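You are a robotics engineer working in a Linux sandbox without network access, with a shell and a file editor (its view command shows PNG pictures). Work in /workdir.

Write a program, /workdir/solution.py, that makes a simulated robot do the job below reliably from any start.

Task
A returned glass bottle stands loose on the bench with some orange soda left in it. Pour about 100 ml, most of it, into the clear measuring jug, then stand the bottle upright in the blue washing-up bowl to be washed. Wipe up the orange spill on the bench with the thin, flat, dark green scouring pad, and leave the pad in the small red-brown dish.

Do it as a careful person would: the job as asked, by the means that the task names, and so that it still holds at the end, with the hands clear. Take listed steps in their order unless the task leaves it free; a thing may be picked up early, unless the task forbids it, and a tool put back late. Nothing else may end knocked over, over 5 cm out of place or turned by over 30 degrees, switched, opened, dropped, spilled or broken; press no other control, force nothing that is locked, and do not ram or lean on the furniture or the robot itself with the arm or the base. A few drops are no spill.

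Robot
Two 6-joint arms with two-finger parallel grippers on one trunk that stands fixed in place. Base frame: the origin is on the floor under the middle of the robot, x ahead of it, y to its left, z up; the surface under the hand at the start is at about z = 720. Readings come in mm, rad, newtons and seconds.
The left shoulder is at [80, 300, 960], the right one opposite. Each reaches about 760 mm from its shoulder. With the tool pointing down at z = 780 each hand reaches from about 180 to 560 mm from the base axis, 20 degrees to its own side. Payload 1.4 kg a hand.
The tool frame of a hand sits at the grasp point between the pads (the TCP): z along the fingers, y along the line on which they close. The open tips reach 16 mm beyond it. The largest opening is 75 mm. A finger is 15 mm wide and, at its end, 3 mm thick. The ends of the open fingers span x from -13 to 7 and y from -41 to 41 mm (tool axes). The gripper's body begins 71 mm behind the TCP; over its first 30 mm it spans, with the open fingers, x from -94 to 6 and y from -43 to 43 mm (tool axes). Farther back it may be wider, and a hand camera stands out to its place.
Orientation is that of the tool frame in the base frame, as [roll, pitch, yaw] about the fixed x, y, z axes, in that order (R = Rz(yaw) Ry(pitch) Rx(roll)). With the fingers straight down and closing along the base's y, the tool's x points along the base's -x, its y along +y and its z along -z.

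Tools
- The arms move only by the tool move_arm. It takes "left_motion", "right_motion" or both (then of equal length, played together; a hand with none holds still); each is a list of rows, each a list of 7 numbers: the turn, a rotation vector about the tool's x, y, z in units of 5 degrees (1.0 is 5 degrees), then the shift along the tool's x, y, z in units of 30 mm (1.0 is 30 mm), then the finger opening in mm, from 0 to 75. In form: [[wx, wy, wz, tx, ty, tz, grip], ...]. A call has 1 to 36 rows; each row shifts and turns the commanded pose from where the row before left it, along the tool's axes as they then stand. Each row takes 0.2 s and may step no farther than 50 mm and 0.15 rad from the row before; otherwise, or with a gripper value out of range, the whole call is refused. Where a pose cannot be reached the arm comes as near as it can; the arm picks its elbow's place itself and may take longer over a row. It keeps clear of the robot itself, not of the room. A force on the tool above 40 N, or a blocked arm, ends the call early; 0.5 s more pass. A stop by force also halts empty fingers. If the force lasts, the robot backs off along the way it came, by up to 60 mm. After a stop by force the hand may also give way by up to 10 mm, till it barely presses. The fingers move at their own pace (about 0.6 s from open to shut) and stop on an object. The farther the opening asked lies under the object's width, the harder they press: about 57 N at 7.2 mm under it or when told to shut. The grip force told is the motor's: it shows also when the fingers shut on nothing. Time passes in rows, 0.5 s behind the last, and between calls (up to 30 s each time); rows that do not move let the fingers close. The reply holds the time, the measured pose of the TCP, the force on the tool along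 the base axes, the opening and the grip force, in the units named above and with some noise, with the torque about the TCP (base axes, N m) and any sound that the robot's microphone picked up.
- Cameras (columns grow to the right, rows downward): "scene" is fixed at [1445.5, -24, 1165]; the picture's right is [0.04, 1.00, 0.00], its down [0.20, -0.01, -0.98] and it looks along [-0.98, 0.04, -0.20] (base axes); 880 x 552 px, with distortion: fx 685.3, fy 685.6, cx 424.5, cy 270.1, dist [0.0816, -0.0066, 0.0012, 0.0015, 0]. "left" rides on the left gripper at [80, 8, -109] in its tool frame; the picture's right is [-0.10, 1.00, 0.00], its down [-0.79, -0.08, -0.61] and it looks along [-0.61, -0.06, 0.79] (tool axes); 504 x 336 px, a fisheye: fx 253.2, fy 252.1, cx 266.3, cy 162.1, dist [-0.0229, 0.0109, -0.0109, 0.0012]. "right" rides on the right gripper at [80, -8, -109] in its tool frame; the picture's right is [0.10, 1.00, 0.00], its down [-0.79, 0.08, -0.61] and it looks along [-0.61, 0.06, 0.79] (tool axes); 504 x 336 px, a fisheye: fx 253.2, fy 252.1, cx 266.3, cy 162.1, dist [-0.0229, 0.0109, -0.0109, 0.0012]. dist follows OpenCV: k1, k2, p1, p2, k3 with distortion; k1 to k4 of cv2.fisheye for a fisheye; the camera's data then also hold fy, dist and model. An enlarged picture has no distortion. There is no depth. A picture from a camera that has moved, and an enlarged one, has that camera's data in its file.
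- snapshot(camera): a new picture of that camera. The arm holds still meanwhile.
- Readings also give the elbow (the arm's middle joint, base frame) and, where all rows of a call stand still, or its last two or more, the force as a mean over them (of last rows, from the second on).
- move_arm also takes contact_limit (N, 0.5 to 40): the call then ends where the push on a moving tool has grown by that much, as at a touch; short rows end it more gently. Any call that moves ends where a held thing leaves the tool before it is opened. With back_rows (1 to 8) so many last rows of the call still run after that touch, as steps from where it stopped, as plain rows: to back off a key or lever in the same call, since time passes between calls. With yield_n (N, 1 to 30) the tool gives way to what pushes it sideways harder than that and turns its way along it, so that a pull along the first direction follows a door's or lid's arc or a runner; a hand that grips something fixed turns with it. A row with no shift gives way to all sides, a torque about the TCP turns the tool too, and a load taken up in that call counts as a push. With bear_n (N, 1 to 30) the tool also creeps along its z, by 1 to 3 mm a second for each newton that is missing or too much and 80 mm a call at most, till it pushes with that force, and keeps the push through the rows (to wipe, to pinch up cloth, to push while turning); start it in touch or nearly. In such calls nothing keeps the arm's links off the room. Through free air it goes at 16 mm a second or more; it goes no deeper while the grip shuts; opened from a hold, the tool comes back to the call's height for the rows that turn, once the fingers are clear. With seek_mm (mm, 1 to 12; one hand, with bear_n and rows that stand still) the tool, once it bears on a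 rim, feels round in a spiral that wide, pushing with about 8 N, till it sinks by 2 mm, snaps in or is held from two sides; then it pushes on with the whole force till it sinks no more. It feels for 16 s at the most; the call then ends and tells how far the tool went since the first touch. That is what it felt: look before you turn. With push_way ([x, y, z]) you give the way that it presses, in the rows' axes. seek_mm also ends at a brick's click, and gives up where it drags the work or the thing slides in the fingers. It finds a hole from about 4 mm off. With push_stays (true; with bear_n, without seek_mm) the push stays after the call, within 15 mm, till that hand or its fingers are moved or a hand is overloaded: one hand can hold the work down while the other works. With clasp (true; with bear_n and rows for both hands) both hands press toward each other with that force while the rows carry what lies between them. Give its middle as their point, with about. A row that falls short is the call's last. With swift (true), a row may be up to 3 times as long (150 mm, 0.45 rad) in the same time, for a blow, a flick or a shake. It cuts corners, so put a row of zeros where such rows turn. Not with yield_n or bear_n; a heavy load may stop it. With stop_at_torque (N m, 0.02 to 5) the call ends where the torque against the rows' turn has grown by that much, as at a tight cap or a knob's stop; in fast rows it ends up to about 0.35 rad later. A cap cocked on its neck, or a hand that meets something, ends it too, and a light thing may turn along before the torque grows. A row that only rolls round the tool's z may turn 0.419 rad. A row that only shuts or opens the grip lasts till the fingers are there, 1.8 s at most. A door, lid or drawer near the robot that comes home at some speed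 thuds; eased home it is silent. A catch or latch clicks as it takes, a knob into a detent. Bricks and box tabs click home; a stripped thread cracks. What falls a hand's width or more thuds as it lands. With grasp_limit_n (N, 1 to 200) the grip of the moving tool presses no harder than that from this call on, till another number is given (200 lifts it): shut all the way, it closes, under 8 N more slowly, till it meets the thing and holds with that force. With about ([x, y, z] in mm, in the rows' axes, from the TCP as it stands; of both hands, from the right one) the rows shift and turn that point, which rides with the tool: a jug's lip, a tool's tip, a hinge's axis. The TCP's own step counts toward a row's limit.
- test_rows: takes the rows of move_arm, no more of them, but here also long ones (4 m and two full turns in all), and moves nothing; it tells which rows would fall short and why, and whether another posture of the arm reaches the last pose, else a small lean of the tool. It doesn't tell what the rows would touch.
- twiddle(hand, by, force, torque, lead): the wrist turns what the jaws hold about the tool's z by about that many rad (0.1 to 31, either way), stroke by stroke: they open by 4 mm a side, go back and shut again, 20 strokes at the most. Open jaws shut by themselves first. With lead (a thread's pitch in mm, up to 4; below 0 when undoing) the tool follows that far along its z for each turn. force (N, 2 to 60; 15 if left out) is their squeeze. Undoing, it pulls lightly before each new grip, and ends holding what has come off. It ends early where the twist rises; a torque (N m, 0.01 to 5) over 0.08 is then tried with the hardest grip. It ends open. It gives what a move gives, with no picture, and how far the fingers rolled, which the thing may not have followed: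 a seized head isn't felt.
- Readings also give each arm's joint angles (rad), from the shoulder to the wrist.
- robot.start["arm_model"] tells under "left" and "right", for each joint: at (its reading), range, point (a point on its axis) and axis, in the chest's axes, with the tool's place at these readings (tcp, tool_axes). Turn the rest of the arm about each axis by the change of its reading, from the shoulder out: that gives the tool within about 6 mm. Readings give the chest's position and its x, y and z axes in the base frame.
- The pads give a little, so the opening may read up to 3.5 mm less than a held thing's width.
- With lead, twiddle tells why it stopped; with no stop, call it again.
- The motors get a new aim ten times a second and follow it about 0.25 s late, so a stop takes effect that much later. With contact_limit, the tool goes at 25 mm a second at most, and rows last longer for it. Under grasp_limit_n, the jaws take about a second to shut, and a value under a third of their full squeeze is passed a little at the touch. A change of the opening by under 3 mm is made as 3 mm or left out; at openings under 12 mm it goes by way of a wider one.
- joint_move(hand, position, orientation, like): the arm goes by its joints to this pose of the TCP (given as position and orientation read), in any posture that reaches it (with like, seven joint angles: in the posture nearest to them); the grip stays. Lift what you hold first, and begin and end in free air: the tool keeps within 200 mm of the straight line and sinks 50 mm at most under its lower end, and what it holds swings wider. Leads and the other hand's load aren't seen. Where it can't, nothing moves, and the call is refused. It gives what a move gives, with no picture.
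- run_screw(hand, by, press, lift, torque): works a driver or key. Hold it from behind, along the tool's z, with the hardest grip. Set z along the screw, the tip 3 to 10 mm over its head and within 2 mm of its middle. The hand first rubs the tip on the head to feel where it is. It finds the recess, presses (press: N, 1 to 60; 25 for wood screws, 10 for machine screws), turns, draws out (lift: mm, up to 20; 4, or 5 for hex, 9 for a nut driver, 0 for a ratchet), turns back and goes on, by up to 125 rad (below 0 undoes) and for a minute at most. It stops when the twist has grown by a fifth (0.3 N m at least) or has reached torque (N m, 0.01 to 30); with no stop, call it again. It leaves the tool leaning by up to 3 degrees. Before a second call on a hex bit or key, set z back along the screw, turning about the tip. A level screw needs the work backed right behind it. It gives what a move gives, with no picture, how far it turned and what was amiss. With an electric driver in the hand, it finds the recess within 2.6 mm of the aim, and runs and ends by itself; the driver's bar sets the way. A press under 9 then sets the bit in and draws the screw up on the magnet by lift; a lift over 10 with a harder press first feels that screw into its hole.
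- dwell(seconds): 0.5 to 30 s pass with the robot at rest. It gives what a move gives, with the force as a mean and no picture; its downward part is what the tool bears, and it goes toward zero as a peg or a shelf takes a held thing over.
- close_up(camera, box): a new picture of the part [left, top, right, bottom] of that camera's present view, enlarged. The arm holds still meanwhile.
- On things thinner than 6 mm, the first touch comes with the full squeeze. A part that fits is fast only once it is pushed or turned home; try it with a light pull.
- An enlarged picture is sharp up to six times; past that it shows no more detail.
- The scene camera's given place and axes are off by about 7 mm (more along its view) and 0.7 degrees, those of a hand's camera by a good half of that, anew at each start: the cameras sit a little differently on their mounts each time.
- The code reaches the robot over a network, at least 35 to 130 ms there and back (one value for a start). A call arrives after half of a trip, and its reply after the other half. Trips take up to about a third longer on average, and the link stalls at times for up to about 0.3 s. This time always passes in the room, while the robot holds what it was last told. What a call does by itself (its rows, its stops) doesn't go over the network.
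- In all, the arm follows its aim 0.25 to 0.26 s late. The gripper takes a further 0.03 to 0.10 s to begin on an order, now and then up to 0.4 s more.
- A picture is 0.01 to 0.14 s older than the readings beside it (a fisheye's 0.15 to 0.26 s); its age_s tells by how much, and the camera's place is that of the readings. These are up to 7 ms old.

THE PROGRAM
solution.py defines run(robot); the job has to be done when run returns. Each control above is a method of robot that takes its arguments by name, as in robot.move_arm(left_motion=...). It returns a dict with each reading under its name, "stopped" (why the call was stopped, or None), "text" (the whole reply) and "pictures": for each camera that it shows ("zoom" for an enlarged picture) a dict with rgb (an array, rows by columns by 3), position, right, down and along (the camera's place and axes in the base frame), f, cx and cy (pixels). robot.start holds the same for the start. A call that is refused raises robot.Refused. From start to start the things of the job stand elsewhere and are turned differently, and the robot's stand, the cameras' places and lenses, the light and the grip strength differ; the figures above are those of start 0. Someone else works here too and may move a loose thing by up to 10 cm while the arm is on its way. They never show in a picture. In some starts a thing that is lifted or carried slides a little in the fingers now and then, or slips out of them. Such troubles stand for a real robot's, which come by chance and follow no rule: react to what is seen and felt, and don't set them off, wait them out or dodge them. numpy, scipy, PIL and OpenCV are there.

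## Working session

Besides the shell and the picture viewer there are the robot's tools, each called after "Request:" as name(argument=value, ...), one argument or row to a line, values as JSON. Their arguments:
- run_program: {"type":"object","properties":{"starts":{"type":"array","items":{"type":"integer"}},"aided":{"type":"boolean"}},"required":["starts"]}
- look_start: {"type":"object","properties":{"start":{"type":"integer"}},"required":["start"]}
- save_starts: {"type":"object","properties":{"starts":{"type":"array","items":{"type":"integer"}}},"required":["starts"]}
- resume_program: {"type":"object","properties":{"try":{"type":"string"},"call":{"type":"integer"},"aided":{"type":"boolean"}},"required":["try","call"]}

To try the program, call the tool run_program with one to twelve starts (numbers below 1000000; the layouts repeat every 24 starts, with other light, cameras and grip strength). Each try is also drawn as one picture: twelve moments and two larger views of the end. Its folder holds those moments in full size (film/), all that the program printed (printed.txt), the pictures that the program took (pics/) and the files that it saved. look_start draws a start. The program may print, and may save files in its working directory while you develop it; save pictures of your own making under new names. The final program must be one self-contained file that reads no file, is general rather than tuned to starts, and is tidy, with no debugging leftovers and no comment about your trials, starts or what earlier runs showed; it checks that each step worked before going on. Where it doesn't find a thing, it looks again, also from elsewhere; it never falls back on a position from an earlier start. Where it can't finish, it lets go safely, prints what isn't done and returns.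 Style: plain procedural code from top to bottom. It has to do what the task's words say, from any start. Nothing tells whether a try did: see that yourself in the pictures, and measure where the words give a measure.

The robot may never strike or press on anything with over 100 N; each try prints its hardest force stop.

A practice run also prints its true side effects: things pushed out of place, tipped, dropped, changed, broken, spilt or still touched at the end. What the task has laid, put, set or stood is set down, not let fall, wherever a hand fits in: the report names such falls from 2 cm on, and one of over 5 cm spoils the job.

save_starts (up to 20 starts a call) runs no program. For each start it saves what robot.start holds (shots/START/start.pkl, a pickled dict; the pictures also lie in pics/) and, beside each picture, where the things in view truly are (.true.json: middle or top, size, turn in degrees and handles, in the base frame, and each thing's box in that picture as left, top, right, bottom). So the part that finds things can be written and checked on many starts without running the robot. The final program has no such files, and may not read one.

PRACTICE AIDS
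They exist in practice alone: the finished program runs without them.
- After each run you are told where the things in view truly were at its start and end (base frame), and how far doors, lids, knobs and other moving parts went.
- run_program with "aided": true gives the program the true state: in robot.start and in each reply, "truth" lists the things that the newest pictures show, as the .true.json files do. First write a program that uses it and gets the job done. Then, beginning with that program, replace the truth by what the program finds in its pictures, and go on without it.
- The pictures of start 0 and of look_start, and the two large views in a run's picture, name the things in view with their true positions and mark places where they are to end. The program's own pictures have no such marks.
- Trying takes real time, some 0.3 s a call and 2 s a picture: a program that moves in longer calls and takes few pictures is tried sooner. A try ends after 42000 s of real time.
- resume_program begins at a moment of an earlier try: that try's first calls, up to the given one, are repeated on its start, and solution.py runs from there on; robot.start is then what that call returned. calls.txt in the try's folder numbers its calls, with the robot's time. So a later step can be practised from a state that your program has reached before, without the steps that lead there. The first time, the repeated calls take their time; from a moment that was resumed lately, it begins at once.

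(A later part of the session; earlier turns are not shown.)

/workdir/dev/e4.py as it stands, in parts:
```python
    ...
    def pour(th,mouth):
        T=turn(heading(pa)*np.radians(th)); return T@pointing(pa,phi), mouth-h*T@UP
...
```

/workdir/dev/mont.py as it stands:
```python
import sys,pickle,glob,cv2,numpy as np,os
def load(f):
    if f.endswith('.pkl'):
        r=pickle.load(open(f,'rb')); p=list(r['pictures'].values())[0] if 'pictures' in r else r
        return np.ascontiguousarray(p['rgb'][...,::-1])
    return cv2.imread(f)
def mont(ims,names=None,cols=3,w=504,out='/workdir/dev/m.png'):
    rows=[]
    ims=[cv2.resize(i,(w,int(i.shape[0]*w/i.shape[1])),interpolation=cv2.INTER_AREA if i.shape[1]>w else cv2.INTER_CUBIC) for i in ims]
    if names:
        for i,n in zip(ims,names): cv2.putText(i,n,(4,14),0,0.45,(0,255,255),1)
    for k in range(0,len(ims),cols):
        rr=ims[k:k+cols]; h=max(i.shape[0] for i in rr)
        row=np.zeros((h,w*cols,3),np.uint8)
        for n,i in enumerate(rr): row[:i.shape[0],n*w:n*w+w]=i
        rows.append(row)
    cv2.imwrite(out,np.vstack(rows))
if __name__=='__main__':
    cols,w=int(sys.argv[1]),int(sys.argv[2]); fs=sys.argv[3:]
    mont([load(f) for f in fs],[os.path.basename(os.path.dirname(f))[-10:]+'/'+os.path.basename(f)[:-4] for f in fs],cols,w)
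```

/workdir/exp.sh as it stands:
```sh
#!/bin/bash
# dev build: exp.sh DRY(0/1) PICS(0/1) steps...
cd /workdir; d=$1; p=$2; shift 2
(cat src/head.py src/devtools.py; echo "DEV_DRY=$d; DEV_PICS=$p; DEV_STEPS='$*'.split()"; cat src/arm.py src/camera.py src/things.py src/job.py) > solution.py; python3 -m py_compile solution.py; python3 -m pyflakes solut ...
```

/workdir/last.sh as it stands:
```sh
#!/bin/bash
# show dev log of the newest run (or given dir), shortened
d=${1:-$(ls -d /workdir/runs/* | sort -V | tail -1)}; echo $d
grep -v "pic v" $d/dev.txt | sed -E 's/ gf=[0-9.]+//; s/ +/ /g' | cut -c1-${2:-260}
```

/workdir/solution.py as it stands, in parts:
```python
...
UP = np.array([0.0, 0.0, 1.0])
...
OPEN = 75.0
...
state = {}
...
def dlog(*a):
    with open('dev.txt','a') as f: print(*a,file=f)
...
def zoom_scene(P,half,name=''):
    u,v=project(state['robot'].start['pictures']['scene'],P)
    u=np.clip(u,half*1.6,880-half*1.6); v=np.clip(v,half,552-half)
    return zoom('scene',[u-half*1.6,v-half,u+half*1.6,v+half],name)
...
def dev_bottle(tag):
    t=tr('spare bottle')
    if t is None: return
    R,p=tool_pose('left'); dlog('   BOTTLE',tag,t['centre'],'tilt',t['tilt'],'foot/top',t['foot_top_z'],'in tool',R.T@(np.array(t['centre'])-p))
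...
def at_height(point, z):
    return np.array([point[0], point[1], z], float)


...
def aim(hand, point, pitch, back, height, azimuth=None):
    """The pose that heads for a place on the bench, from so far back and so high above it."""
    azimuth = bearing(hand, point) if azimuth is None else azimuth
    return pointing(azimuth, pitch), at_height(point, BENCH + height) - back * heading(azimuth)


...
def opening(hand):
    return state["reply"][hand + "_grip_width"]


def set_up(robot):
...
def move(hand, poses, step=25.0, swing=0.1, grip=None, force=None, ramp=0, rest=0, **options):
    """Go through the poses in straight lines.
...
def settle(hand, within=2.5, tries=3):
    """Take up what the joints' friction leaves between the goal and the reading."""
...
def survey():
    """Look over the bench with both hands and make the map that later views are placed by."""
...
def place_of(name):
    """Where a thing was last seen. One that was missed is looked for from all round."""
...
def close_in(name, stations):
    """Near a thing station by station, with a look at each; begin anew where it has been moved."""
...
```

```bash
cd /workdir; ./last.sh runs/017_start2 200 | tail -32; ./last.sh runs/017_start3 170 | tail -n +22
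```

```text
runs/017_start2
t=1.6 l p=396 300 980 err=-1 -1 -5 / 0.0 0.7 -0.1 j4=-0.008 q3=1.29 F=-4 -0 -4 w=75.0 [494.0, 117.0, 834.0] tilt 0 yaw -132.0 
t=3.9 l p=380 282 999 err=0 2 -1 / 0.4 0.7 0.8 j4=0.009 q3=1.51 F=5 -0 2 w=75.0 [494.0, 117.0, 834.0] tilt 0 yaw -132.0 
t=5.8 l p=400 201 1018 err=0 1 -2 / 0.0 0.8 -0.3 j4=0.012 q3=1.64 F=2 -0 2 w=75.0 [494.0, 117.0, 834.0] tilt 0 yaw -132.0 
t=7.6 l p=466 259 1029 err=-4 -1 -1 / 0.1 0.6 -0.5 j4=0.010 q3=1.62 F=-3 0 -1 w=75.0 [494.0, 117.0, 834.0] tilt 0 yaw -132.0 
t=9.8 r p=418 -190 963 err=-2 -0 3 / 0.5 -0.1 0.2 j4=0.001 q3=1.23 F=-5 -2 -2 w=75.0 [494.0, 117.0, 834.0] tilt 0 yaw -132.0 
t=12.7 r p=432 -202 967 err=2 -2 -3 / -0.4 0.6 -0.6 j4=0.006 q3=1.29 F=4 0 0 w=75.0 [494.0, 117.0, 834.0] tilt 0 yaw -132.0 
t=14.3 r p=489 -200 947 err=-1 -0 -3 / -0.2 0.8 -0.2 j4=0.009 q3=1.48 F=3 1 2 w=75.0 [494.0, 117.0, 834.0] tilt 0 yaw -132.0 
survey 28 [ 0.78 0.26 -1.89 -0.44 -4.93 2.12] [ 1.44 -3.84 -1.28 -2.96 2.76 5.58]
 find bottle [497.36 115.4 0. ] 0.6 true [494. 117.] -132.0
 find jug [669.7 -85.68 0. ] 0.89 true [662.47 -85.62] 43.0
 find bowl [813.28 157.61 135. ] 0.94 true [806. 170.] -45.0
 find pad [ 691.01 -250.39 36.43] 0.97 true [ 689. -245.] None
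 find dish [ 407.37 -301.08 -35.72] 0.92 true [ 408. -301.] 146.0
spill (5300, array([ 484.44, -130.59, 720. ]))
===== pour_soda 14.3
t=19.7 r p=536 -222 904 err=1 -2 4 / -0.4 -0.3 -0.3 j4=0.009 q3=1.50 F=-1 -0 1 w=75.0 [494.0, 117.0, 834.0] tilt 0 yaw -132.0 
 look right 8 [ 2.31 -3.1 -2.2 ] [-3.95 -0.74 6.94]
 find jug [669.15 -84.07 0. ] 0.96 true [662.47 -85.62] 43.0
t=22.4 l p=399 158 1010 err=3 -0 -0 / -0.2 -0.5 0.1 j4=-0.014 q3=1.69 F=3 -1 2 w=75.0 [494.0, 117.0, 834.0] tilt 0 yaw -132.0 
 look left 8 [ 0. 0.22 -1.92] [-1.58 -1.24 2.3 ]
 find bottle [497.36 115.4 0. ] 0.34 true [494. 117.] -132.0
t=25.3 l p=435 142 861 err=2 -1 4 / -0.4 -0.4 0.0 j4=0.006 q3=2.49 F=-0 0 2 w=75.0 [494.0, 117.0, 834.0] tilt 0 yaw -132.0 
 look left 8 [ 0.5 0.32 -1.82] [-2.27 -1.31 -0.63]
 find bottle [498.17 114.49 0. ] 0.78 true [494. 117.] -132.0
t=26.6 l p=434 144 857 err=1 1 -0 / 0.3 -0.1 0.5 j4=-0.008 q3=2.50 F=1 -0 0 w=75.0 [494.0, 117.0, 834.0] tilt 0 yaw -132.0 
t=28.7 l p=494 117 810 err=-5 2 -2 / 0.6 0.8 0.6 j4=0.012 q3=2.38 F=-3 1 4 w=75.0 [494.0, 117.0, 834.0] tilt 0 yaw -132.0 
t=29.7 l p=499 114 812 err=1 -1 0 / -0.2 -0.2 -0.1 j4=0.006 q3=2.37 F=-4 1 4 w=75.0 [494.0, 117.0, 834.0] tilt 0 yaw -132.0 
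t=31.3 l p=499 113 813 err=1 -2 1 / -0.2 -0.4 -0.3 j4=0.001 q3=2.37 F=-2 -0 1 w=55.6 [494.0, 118.0, 834.0] tilt 0 yaw -132.0 
t=33.8 l p=517 106 907 err=19 -9 35 / -3.2 -7.6 -0.2 j4=0.006 q3=2.33 F=3 -1 -1 w=34.0 ['stopped in row 10 (left hand): the held thing left the tool; the commanded pose is now the measured one'] [490.
 find bottle [401.04 90.95 0. ] 0.77 true [401. 91.] 43.0
t=25.8 l p=344 127 859 err=2 -1 2 / 0.1 -0.3 0.1 j4=0.007 q3=2.77 F=-1 0 2 w=74.9 [401.0, 91.0, 834.0] tilt 0 yaw 43.0 
 look left 7 [0.63 1.25 1.71] [-2.74 7.63 -6.7 ]
 find bottle [401.62 90.97 0. ] 0.94 true [401. 91.] 43.0
t=27.2 l p=340 129 860 err=-2 1 3 / 0.2 -0.5 0.3 j4=-0.013 q3=2.78 F=2 -0 -1 w=74.9 [401.0, 91.0, 834.0] tilt 0 yaw 43.0 
t=28.2 l p=339 129 858 err=-3 1 1 / 0.5 -0.1 0.3 j4=0.001 q3=2.78 F=-1 2 1 w=74.9 [401.0, 91.0, 834.0] tilt 0 yaw 43.0 
t=29.2 l p=338 128 855 err=-3 1 -2 / 0.2 0.6 -0.3 j4=0.008 q3=2.78 F=-3 1 2 w=74.9 [401.0, 91.0, 834.0] tilt 0 yaw 43.0 
t=31.2 l p=399 90 811 err=-3 -1 -1 / 0.0 0.5 -0.2 j4=0.010 q3=2.68 F=-1 2 6 w=74.9 [401.0, 91.0, 834.0] tilt 0 yaw 43.0 
t=32.2 l p=401 91 811 err=-1 0 -1 / 0.0 0.2 -0.1 j4=0.012 q3=2.68 F=-1 0 -2 w=74.9 [401.0, 91.0, 834.0] tilt 0 yaw 43.0 
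t=33.9 l p=401 92 811 err=-0 1 -1 / 0.2 0.0 0.1 j4=0.003 q3=2.68 F=-1 2 4 w=55.6 [401.0, 90.0, 834.0] tilt 0 yaw 44.0 
t=36.5 l p=404 92 869 err=2 1 -3 / -0.0 -0.2 0.2 j4=0.099 q3=2.66 F=-0 1 -10 w=55.6 [402.0, 89.0, 891.0] tilt 1 yaw 44.0 
 BOTTLE lifted [402.0, 89.0, 891.0] tilt 1 foot/top [776.0, 1005.0] in tool [-19.95 -3.3 -8.03]
t=38.9 l p=406 91 997 err=4 -1 -4 / 0.0 -0.2 -0.2 j4=0.084 q3=2.23 F=-0 0 -8 w=55.6 [405.0, 87.0, 1019.0] tilt 9 yaw 44.0 
 look right 8 [1.02 2.01 0.01] [ 0.84 5.51 -2.41]
 find jug [602.5 -52.36 0. ] 0.95 true [606.69 -49.8 ] 148.0
t=46.0 l p=604 83 936 err=2 -0 4 / -0.6 -0.6 -0.1 j4=0.067 q3=1.45 F=-7 5 -2 w=55.6 [600.0, 50.0, 940.0] tilt 80 yaw 30.0 
t=47.0 l p=604 82 934 err=1 -0 2 / -0.4 -0.4 -0.1 j4=0.064 q3=1.45 F=-3 3 -4 w=55.6 [600.0, 50.0, 938.0] tilt 80 yaw 29.0 
t=48.0 l p=603 83 933 err=1 -0 1 / 0.0 0.1 -0.0 j4=0.070 q3=1.45 F=-3 2 -3 w=55.6 [600.0, 51.0, 937.0] tilt 81 yaw 28.0 
 look right 8 [0.98 2.06 0.03] [ 1.04 5.19 -2.26]
 find jug [600.97 -53.94 0. ] 0.95 true [606.69 -49.8 ] 148.0
 look left 1 [ 2.52 -1.6 0.6 ] [-1.83 0.82 -6.48]
 look right 8 [1.04 2.03 0.03] [ 0.73 5.37 -2.2 ]
 find jug [601.46 -53.44 0. ] 0.94 true [606.69 -49.8 ] 148.0
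t=51.5 r p=484 -173 777 err=3 1 5 / -0.5 -0.5 0.1 j4=0.012 q3=2.21 F=-1 -0 3 w=74.9 [600.0, 51.0, 937.0] tilt 81 yaw 28.0 
t=52.5 r p=480 -173 771 err=-1 1 -1 / 0.4 0.1 -0.0 j4=0.004 q3=2.22 F=3 3 -1 w=74.9 [600.0, 51.0, 937.0] tilt 81 yaw 28.0 
 look left 1 [ 2.14 -1.23 1.17] [-3.91 -1.98 -5.13]
 look right 5 [ 1.28 1.96 -0.14] [ 2.09 6.41 -0.47]
 find jug [603.04 -51.77 0. ] 0.91 true [606.69 -49.8 ] 148.0
t=55.3 r p=463 -187 888 err=-4 1 -12 / 0.8 1.7 -0.1 j4=-0.004 q3=2.01 F=-5 -0 -4 w=74.9 [600.0, 51.0, 937.0] tilt 81 yaw 28.0 
 look left 1 [ 1.79 -1.93 0.86] [-3.74 -1.12 -7.65]
 look right 8 [0.97 1.88 0.1 ] [ 0.15 5.56 -2.44]
 find jug [600.97 -53.94 0. ] 0.95 true [606.69 -49.8 ] 148.0
 high read 0.0
t=64.0 l p=402 91 958 err=1 -1 47 / 2.5 3.2 -0.0 j4=0.110 q3=2.38 F=0 -0 -1 w=55.6 [402.0, 95.0, 982.0] tilt 8 yaw 44.0 
t=65.2 l p=402 92 912 err=1 -0 1 / 0.5 -0.1 0.1 j4=0.122 q3=2.56 F=-0 -0 0 w=55.6 [401.0, 96.0, 935.0] tilt 4 yaw 44.0 
t=66.9 l p=401 92 835 err=-0 0 -1 / 0.6 -0.0 -0.1 j4=0.116 q3=2.66 F=1 0 0 w=55.6 [401.0, 97.0, 858.0] tilt 4 yaw 44.0 
 BOTTLE over floor [401.0, 97.0, 858.0] tilt 4 foot/top [742.0, 974.0] in tool [-20.39 4.23 -11.21]
t=68.5 l p=404 91 812 err=3 -1 4 / -0.2 -1.2 0.0 j4=0.089 q3=2.67 F=-2 0 0 w=55.6 [404.0, 96.0, 835.0] tilt 3 yaw 44.0 
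t=70.5 l p=403 92 810 err=2 -0 2 / -0.4 -0.6 0.0 j4=-0.024 q3=2.67 F=-1 0 2 w=55.6 [404.0, 97.0, 835.0] tilt 3 yaw 44.0 
 BOTTLE on floor [404.0, 97.0, 835.0] tilt 3 foot/top [720.0, 951.0] in tool [-22.53 4.66 -10.89]
t=71.9 l p=402 94 807 err=0 2 -1 / 0.4 -0.0 0.3 j4=-0.002 q3=2.67 F=-0 -0 2 w=74.5 [404.0, 100.0, 835.0] tilt 2 yaw 44.0 
 BOTTLE let go [404.0, 100.0, 835.0] tilt 2 foot/top [720.0, 950.0] in tool [-25.71 6.69 -11.64]
t=73.9 l p=343 130 834 err=1 2 -5 / 0.7 0.4 0.3 j4=-0.011 q3=2.94 F=2 -1 -4 w=74.5 [400.0, 101.0, 834.0] tilt 0 yaw 44.0 
t=76.5 l p=341 129 997 err=-1 1 -3 / 0.4 0.4 -0.0 j4=0.001 q3=2.52 F=1 0 -4 w=74.5 [400.0, 101.0, 834.0] tilt 0 yaw 44.0 
===== put_bottle_in_bowl 76.5
t=79.0 l p=438 237 1042 err=-2 -2 2 / -0.1 -0.4 -0.4 j4=-0.006 q3=1.52 F=-4 -1 -2 w=74.5 [400.0, 101.0, 834.0] tilt 0 yaw 44.0 
 look left 8 [0.23 0.98 2.18] [-4.53 -2.08 0.66]
 find bowl [779.45 186.51 132.09] 0.88 true [771. 205.] -45.0
t=81.8 l p=312 148 1011 err=2 -1 1 / 0.1 -0.2 0.0 j4=-0.002 q3=1.92 F=3 -2 1 w=74.5 [400.0, 101.0, 834.0] tilt 0 yaw 44.0 
 look left 8 [-0.31 0.92 2.07] [-4.16 9.23 -0.82]
 find bottle [400.6 101.21 0. ] 0.74 true [400. 101.] 44.0
t=84.0 l p=288 166 936 err=-0 -1 1 / 0.4 0.5 -0.2 j4=0.017 q3=2.46 F=2 -2 2 w=74.5 [400.0, 101.0, 834.0] tilt 0 yaw 44.0 
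 look left 8 [0.19 1.15 2.18] [-3.47 8.98 -3.16]
 find bottle [401.87 100.4 0. ] 0.86 true [400. 101.] 44.0
t=85.4 l p=288 167 937 err=-0 1 2 / -0.0 -0.3 0.3 j4=0.013 q3=2.47 F=2 -0 1 w=74.5 [400.0, 101.0, 834.0] tilt 0 yaw 44.0 
t=88.5 l p=396 103 920 err=-5 2 3 / -0.2 -0.3 0.6 j4=0.013 q3=2.43 F=-4 4 -0 w=74.5 [400.0, 101.0, 834.0] tilt 0 yaw 44.0 
t=89.5 l p=402 100 917 err=0 -0 0 / -0.1 0.1 0.3 j4=0.012 q3=2.40 F=-3 1 0 w=74.5 [400.0, 101.0, 834.0] tilt 0 yaw 44.0 
t=91.1 l p=403 100 917 err=1 -0 -0 / -0.0 0.1 0.3 j4=0.012 q3=2.40 F=-2 3 -0 w=35.7 [400.0, 100.0, 834.0] tilt 1 yaw 44.0 
t=93.7 l p=406 98 974 err=4 -2 -3 / -0.2 -0.2 0.1 j4=0.084 q3=2.24 F=-1 2 -10 w=35.7 [402.0, 98.0, 889.0] tilt 1 yaw 44.0 
 BOTTLE lifted [402.0, 98.0, 889.0] tilt 1 foot/top [775.0, 1004.0] in tool [72.42 -2.42 44.14]
t=95.7 l p=408 97 1093 err=6 -3 1 / -0.6 -0.9 -0.1 j4=0.081 q3=1.80 F=-2 3 -11 w=35.7 [405.0, 94.0, 1009.0] tilt 1 yaw 44.0 
t=99.0 l p=459 236 1096 err=5 -2 4 / 0.1 -1.1 0.0 j4=0.069 q3=1.40 F=-2 0 -6 w=32.2 [450.0, 230.0, 1012.0] tilt 4 yaw 76.0 
 look left 4 [0.23 1.35 1.97] [-6.32 -2.25 -2.12]
 find bowl None 0.5 true [771. 205.] -45.0
t=101.0 l p=419 243 1141 err=10 -2 -4 / 0.0 -0.2 0.4 j4=0.055 q3=1.26 F=0 -1 -8 w=32.2 [412.0, 246.0, 1056.0] tilt 3 yaw 76.0 
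t=103.5 l p=390 277 1006 err=10 -3 6 / -0.8 -2.6 0.2 j4=-0.012 q3=1.48 F=0 -1 -3 w=31.8 [370.0, 300.0, 933.0] tilt 13 yaw 47.0 
 look left 7 [0.38 1.13 2.1 ] [-0.61 2.66 1.86]
 find bowl [775.65 189.17 131.67] 0.94 true [771. 205.] -45.0
t=107.4 l p=455 239 1086 err=5 -1 -6 / -0.3 0.7 -0.1 j4=0.074 q3=1.46 F=2 -0 -4 w=31.8 [458.0, 239.0, 998.0] tilt 14 yaw 75.0 
 look left 4 [0.4 1.78 1.88] [-2.09 0.77 -1.16]
 find bowl None 0.5 true [771. 205.] -45.0
t=109.4 l p=411 244 1141 err=6 -2 -4 / -0.2 0.4 -0.1 j4=0.071 q3=1.30 F=-3 1 -10 w=31.8 [416.0, 247.0, 1057.0] tilt 14 yaw 74.0 
t=111.8 l p=389 276 1006 err=9 -4 6 / -0.7 -2.3 0.4 j4=-0.004 q3=1.51 F=0 -1 -4 w=31.5 [360.0, 299.0, 934.0] tilt 16 yaw 46.0 
 look left 8 [0.28 1.27 2.13] [-0.58 3.11 3.94]
 find bowl [777.55 189.25 131.67] 0.95 true [771. 205.] -45.0
t=115.8 l p=458 239 1086 err=6 -1 -6 / -0.3 0.6 -0.2 j4=0.071 q3=1.47 F=2 0 -7 w=31.5 [455.0, 239.0, 995.0] tilt 11 yaw 73.0 
 look left 6 [0.2 1.43 1.93] [-3.88 -1.81 -3.54]
 find bowl None 0.5 true [771. 205.] -45.0
t=117.8 l p=415 244 1140 err=8 -3 -5 / -0.2 0.1 -0.0 j4=0.057 q3=1.27 F=0 1 -7 w=31.5 [414.0, 248.0, 1057.0] tilt 10 yaw 72.0 
t=120.2 l p=390 276 1005 err=10 -4 5 / -1.0 -2.7 -0.0 j4=-0.013 q3=1.49 F=1 -1 -3 w=30.4 [377.0, 291.0, 930.0] tilt 3 yaw 45.0 
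 look left 8 [0.46 1.77 2.09] [-1.87 4.75 4.2 ]
 find bowl [777.69 188.89 131.89] 0.97 true [771. 205.] -45.0
t=124.1 l p=456 238 1085 err=4 -1 -7 / 0.1 0.9 -0.3 j4=0.079 q3=1.48 F=1 0 -7 w=29.7 [472.0, 234.0, 997.0] tilt 24 yaw 75.0 
 look left 6 [0.4 1.66 1.93] [-4.62 -0.66 -4.52]
 find bowl None 0.5 true [771. 205.] -45.0
```

```bash
cd /workdir
d=runs/017_start3; grep -n "pic v" $d/dev.txt | awk '{printf "%s ",$3}'; python3 dev/mont.py 4 400 $(ls $d/v*.pkl | sed -n '12,27p')
```

```text
v001_left v002_left v003_left v004_right v005_right v006_right v007_right v008_left v009_left v010_right v011_right v012_left v013_right v014_zscene_ready v015_left v016_right v017_left v018_right v019_zright v020_left v021_left v022_left v023_left v024_left v025_left v026_left v027_left v028_left v029_left 
```

View /workdir/dev/m.png

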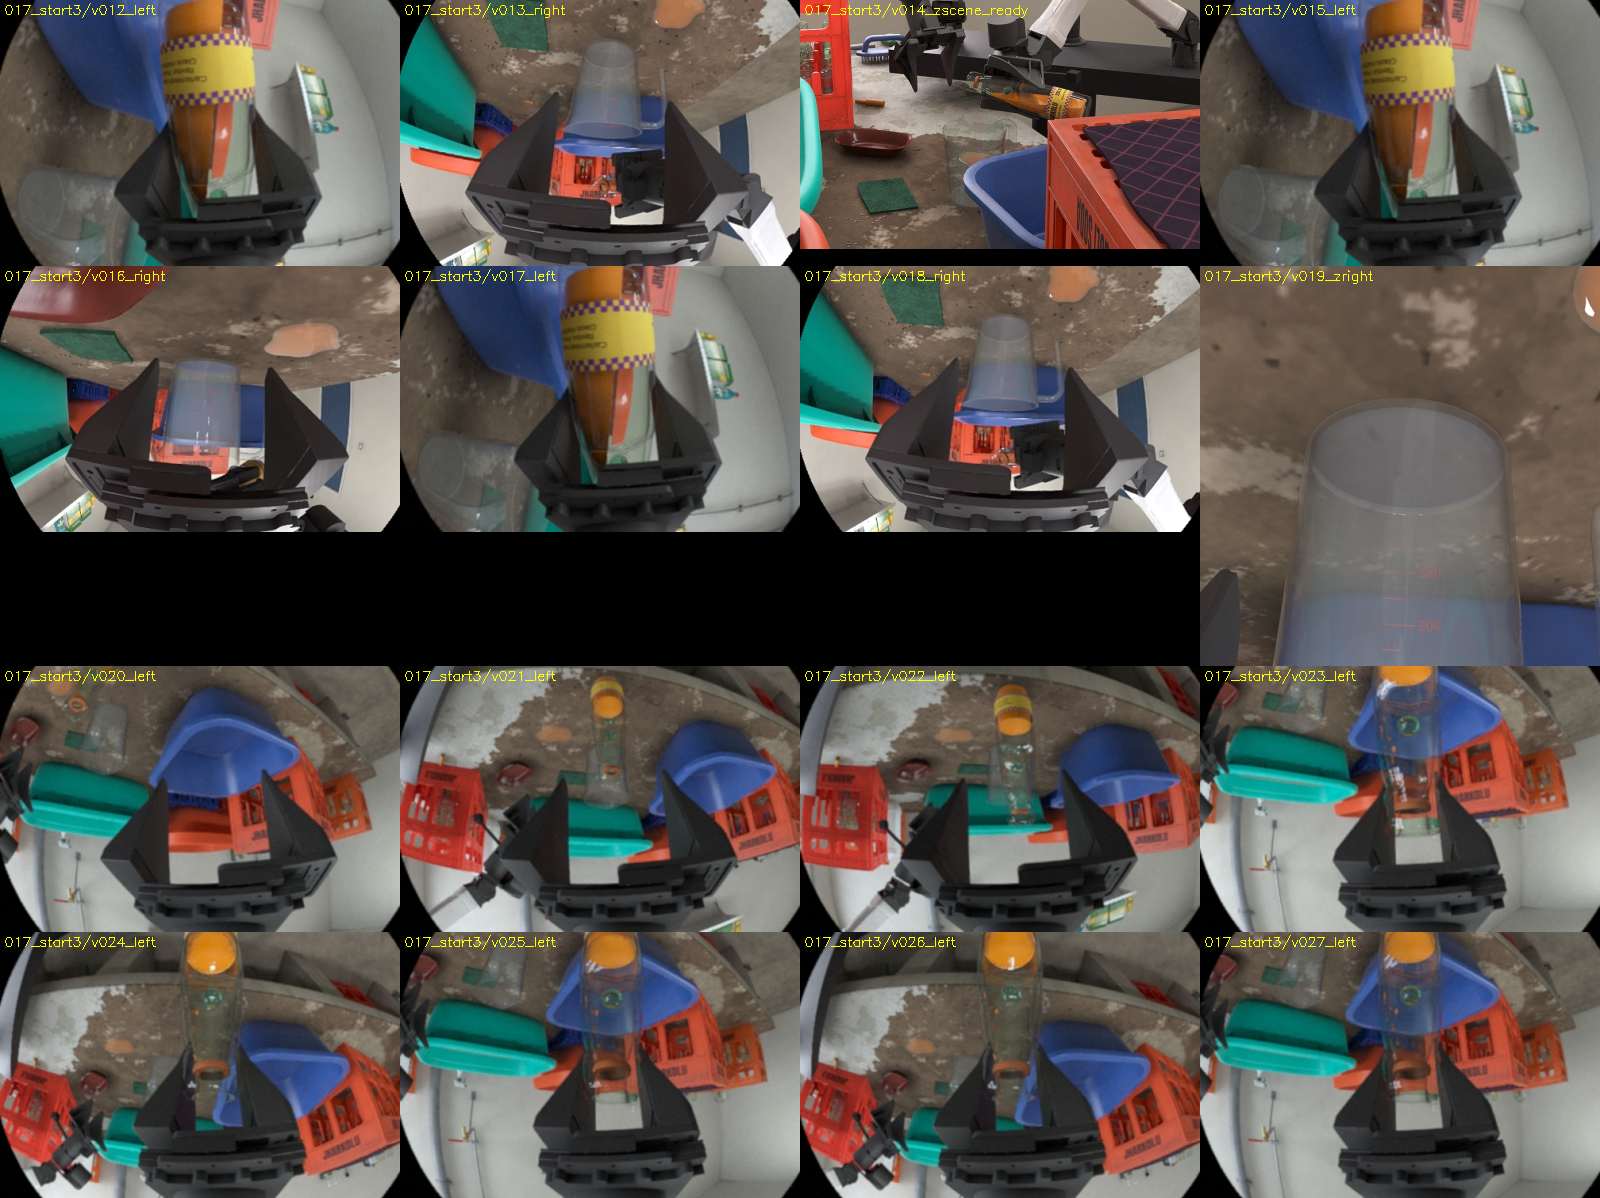

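```bash
cd /workdir; cat > dev/e8.py <<'E'
def run(robot):
    set_up(robot); survey()
    for h in (208,214,200,180,165,150):
        close_in('bottle',[(50,130,215)])
        b=place_of('bottle'); R,p=aim('left',b,34,0,h)
        move('left',[aim('left',b,34,50,h+30),(R,p)],step=12); settle('left'); move('left',[],grip=0,rest=4)
        dlog('HEIGHT',h,opening('left')); dev_bottle('gripped')
        if h in (208,200): zoom_scene(at_height(b,720+h),45,f'_{h}')
        move('left',[(R,p+40*UP)],step=10,force=[0,0,-5.4],ramp=5,rest=1); dev_bottle('lifted')
        if h>170:
            for lean in (5,10,0):
                move('left',[aim('left',b,34+lean,0,h+40)],swing=0.03,rest=2); dev_bottle(f'lean {lean} w {opening("left")}')
        move('left',[(R,p-3*UP)],step=6); move('left',[],force=0.5*UP,ramp=5,rest=1)
        move('left',[],grip=OPEN,force=np.zeros(3),ramp=1,rest=3); dev_bottle('let go'); move('left',[(R,p-75*R[:,2])],step=12); state['left']['trim']=np.zeros(6)
E
./exp.sh 1 1; cat dev/e8.py >> solution.py
```

```text
(no output)
```

Request:
run_program(
  starts=[3],
  aided=true,
)

```text
start 3: the program ran to its end; ended at 152 s after 91 calls; force stops 0; side effects: none; picture: runs/018_start3/film.png
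truly, at the start (base frame, mm): spare bottle middle [401.0, 91.0, 834.0], turned 43.0 degrees; measuring jug middle [591.0, -40.0, 792.0], turned 148.0 degrees; washing up bowl middle [771.0, 205.0, 795.0], turned -45.0 degrees; scouring pad middle [654.0, -210.0, 723.0], its own corners [[679.0, -134.0, 723.0], [579.0, -209.0, 723.0], [627.0, -283.0, 725.0], [727.0, -208.0, 723.0]], 100% lying open; soap dish middle [470.0, -327.0, 735.0], turned 93.0 degrees; clean bottle middle [353.0, -490.0, 842.0], turned 83.0 degrees; clean bottle middle [290.0, -524.0, 842.0], turned -36.0 degrees; clean bottle middle [385.0, -553.0, 842.0], turned 111.0 degrees; marble opener middle [223.0, -463.0, 729.0], turned -176.0 degrees; clean bottle middle [324.0, -585.0, 842.0], turned -13.0 degrees; clean bottle middle [419.0, -614.0, 842.0], turned 124.0 degrees; clean bottle middle [358.0, -647.0, 842.0], turned -57.0 degrees; clean bottle middle [452.0, -673.0, 842.0], turned 122.0 degrees; clean bottle middle [295.0, -679.0, 842.0], turned -65.0 degrees; clean bottle crate middle [343.0, -694.0, 895.0], turned -61.0 degrees; clean bottle middle [390.0, -707.0, 842.0], turned -14.0 degrees
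truly, at the end (base frame, mm): spare bottle middle [462.0, 30.0, 834.0], turned 49.0 degrees; measuring jug middle [591.0, -40.0, 792.0], turned 148.0 degrees; washing up bowl middle [771.0, 205.0, 795.0], turned -45.0 degrees; scouring pad middle [654.0, -210.0, 723.0], its own corners [[679.0, -134.0, 723.0], [579.0, -209.0, 723.0], [627.0, -283.0, 725.0], [727.0, -208.0, 723.0]], 100% lying open; soap dish middle [470.0, -327.0, 735.0], turned 93.0 degrees; clean bottle middle [353.0, -490.0, 842.0], turned 83.0 degrees; clean bottle middle [385.0, -553.0, 842.0], turned 111.0 degrees; clean bottle middle [290.0, -524.0, 842.0], turned -36.0 degrees; marble opener middle [223.0, -463.0, 729.0], turned -176.0 degrees; clean bottle middle [324.0, -585.0, 842.0], turned -13.0 degrees; clean bottle middle [419.0, -614.0, 842.0], turned 124.0 degrees
```

```bash
cd /workdir; ./last.sh "" 150 | grep -E "runs|HEIGHT|BOTTLE|stopped" | sed -E 's/foot.top//; s/\.0//g'; d=$(ls -d runs/* | sort -V | tail -1); python3 dev/mont.py 2 700 $d/v*zscene*.pkl
```

```text
/workdir/runs/018_start3
HEIGHT 208 33.2
 BOTTLE gripped [400, 89, 835] tilt 1  [720, 949] in tool [78.23 -2.92 51.19]
 BOTTLE lifted [401, 87, 870] tilt 1  [755, 984] in tool [80.8 -3.17 50.93]
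 BOTTLE lean 5 w 33.2 [396, 91, 879] tilt 4  [763, 994] in tool [79.96 -2.33 50.32]
 BOTTLE lean 10 w 33.2 [400, 88, 878] tilt 1  [764, 993] in tool [72.61 -3. 615]
 BOTTLE lean 0 w 33.2 [411, 81, 871] tilt 8  [753, 989] in tool [74.57 -2.96 61.1 ]
 BOTTLE let go [431, 72, 835] tilt 2  [719, 951] in tool [64.56 -0.12 77.71]
HEIGHT 214 32.9
 BOTTLE gripped [425, 70, 835] tilt 1  [720, 949] in tool [83.66 -3.46 54.45]
 BOTTLE lifted [426, 68, 868] tilt 1  [753, 983] in tool [87.19 -2.86 54.39]
 BOTTLE lean 5 w 32.9 [420, 71, 880] tilt 4  [765, 996] in tool [86.17 -3.47 53.39]
 BOTTLE lean 10 w 32.9 [413, 75, 882] tilt 9  [765, 1000] in tool [85.2 -2.97 52.96]
 BOTTLE lean 0 w 32.9 [426, 67, 871] tilt 1  [757, 986] in tool [87.12 -3.52 54.69]
 BOTTLE let go [427, 68, 834] tilt 0  [720, 948] in tool [85.45 -1.94 53.93]
HEIGHT 200 34.3
 BOTTLE gripped [426, 65, 835] tilt 2  [720, 950] in tool [73.64 -1.75 46.35]
 BOTTLE lifted [426, 64, 867] tilt 1  [752, 982] in tool [76.14 -1.46 46.73]
 BOTTLE lean 5 w 34.3 [423, 65, 878] tilt 3  [763, 994] in tool [74.23 -1.94 48.18]
 BOTTLE lean 10 w 33.2 [422, 62, 876] tilt 0  [762, 990] in tool [68.67 -4.78 55.89]
 BOTTLE lean 0 w 33.2 [434, 56, 867] tilt 9  [750, 985] in tool [71.43 -3.82 571]
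 BOTTLE let go [443, 52, 836] tilt 5  [720, 952] in tool [66.4 -2.11 61.48]
HEIGHT 180 39.5
 BOTTLE gripped [450, 41, 835] tilt 2  [720, 950] in tool [56.28 -1.57 36.8 ]
 BOTTLE lifted [450, 41, 865] tilt 2  [750, 980] in tool [592 -1.46 36.83]
 BOTTLE lean 5 w 39.5 [448, 42, 880] tilt 4  [764, 996] in tool [57.5 -1.17 36.23]
 BOTTLE lean 10 w 39.5 [443, 45, 881] tilt 9  [763, 998] in tool [565 -26 35.73]
 BOTTLE lean 0 w 39.5 [452, 39, 868] tilt 2  [753, 983] in tool [58.99 -1.68 376]
 BOTTLE let go [455, 40, 834] tilt 0  [720, 948] in tool [56.5 1.13 38.49]
HEIGHT 165 43.8
 BOTTLE gripped [454, 37, 835] tilt 2  [720, 950] in tool [42.28 -1.77 27.51]
 BOTTLE lifted [455, 35, 865] tilt 1  [750, 980] in tool [45.83 -1.7 27.95]
 BOTTLE let go [460, 34, 834] tilt 0  [720, 948] in tool [41.39 0.19 29.96]
HEIGHT 150 47.2
 BOTTLE gripped [460, 32, 835] tilt 1  [720, 950] in tool [30.2 -0.75 20.49]
 BOTTLE lifted [459, 30, 864] tilt 1  [749, 979] in tool [33.35 -1.93 21.36]
 BOTTLE let go [462, 30, 834] tilt 0  [720, 948] in tool [31.15 0.46 20.71]
```

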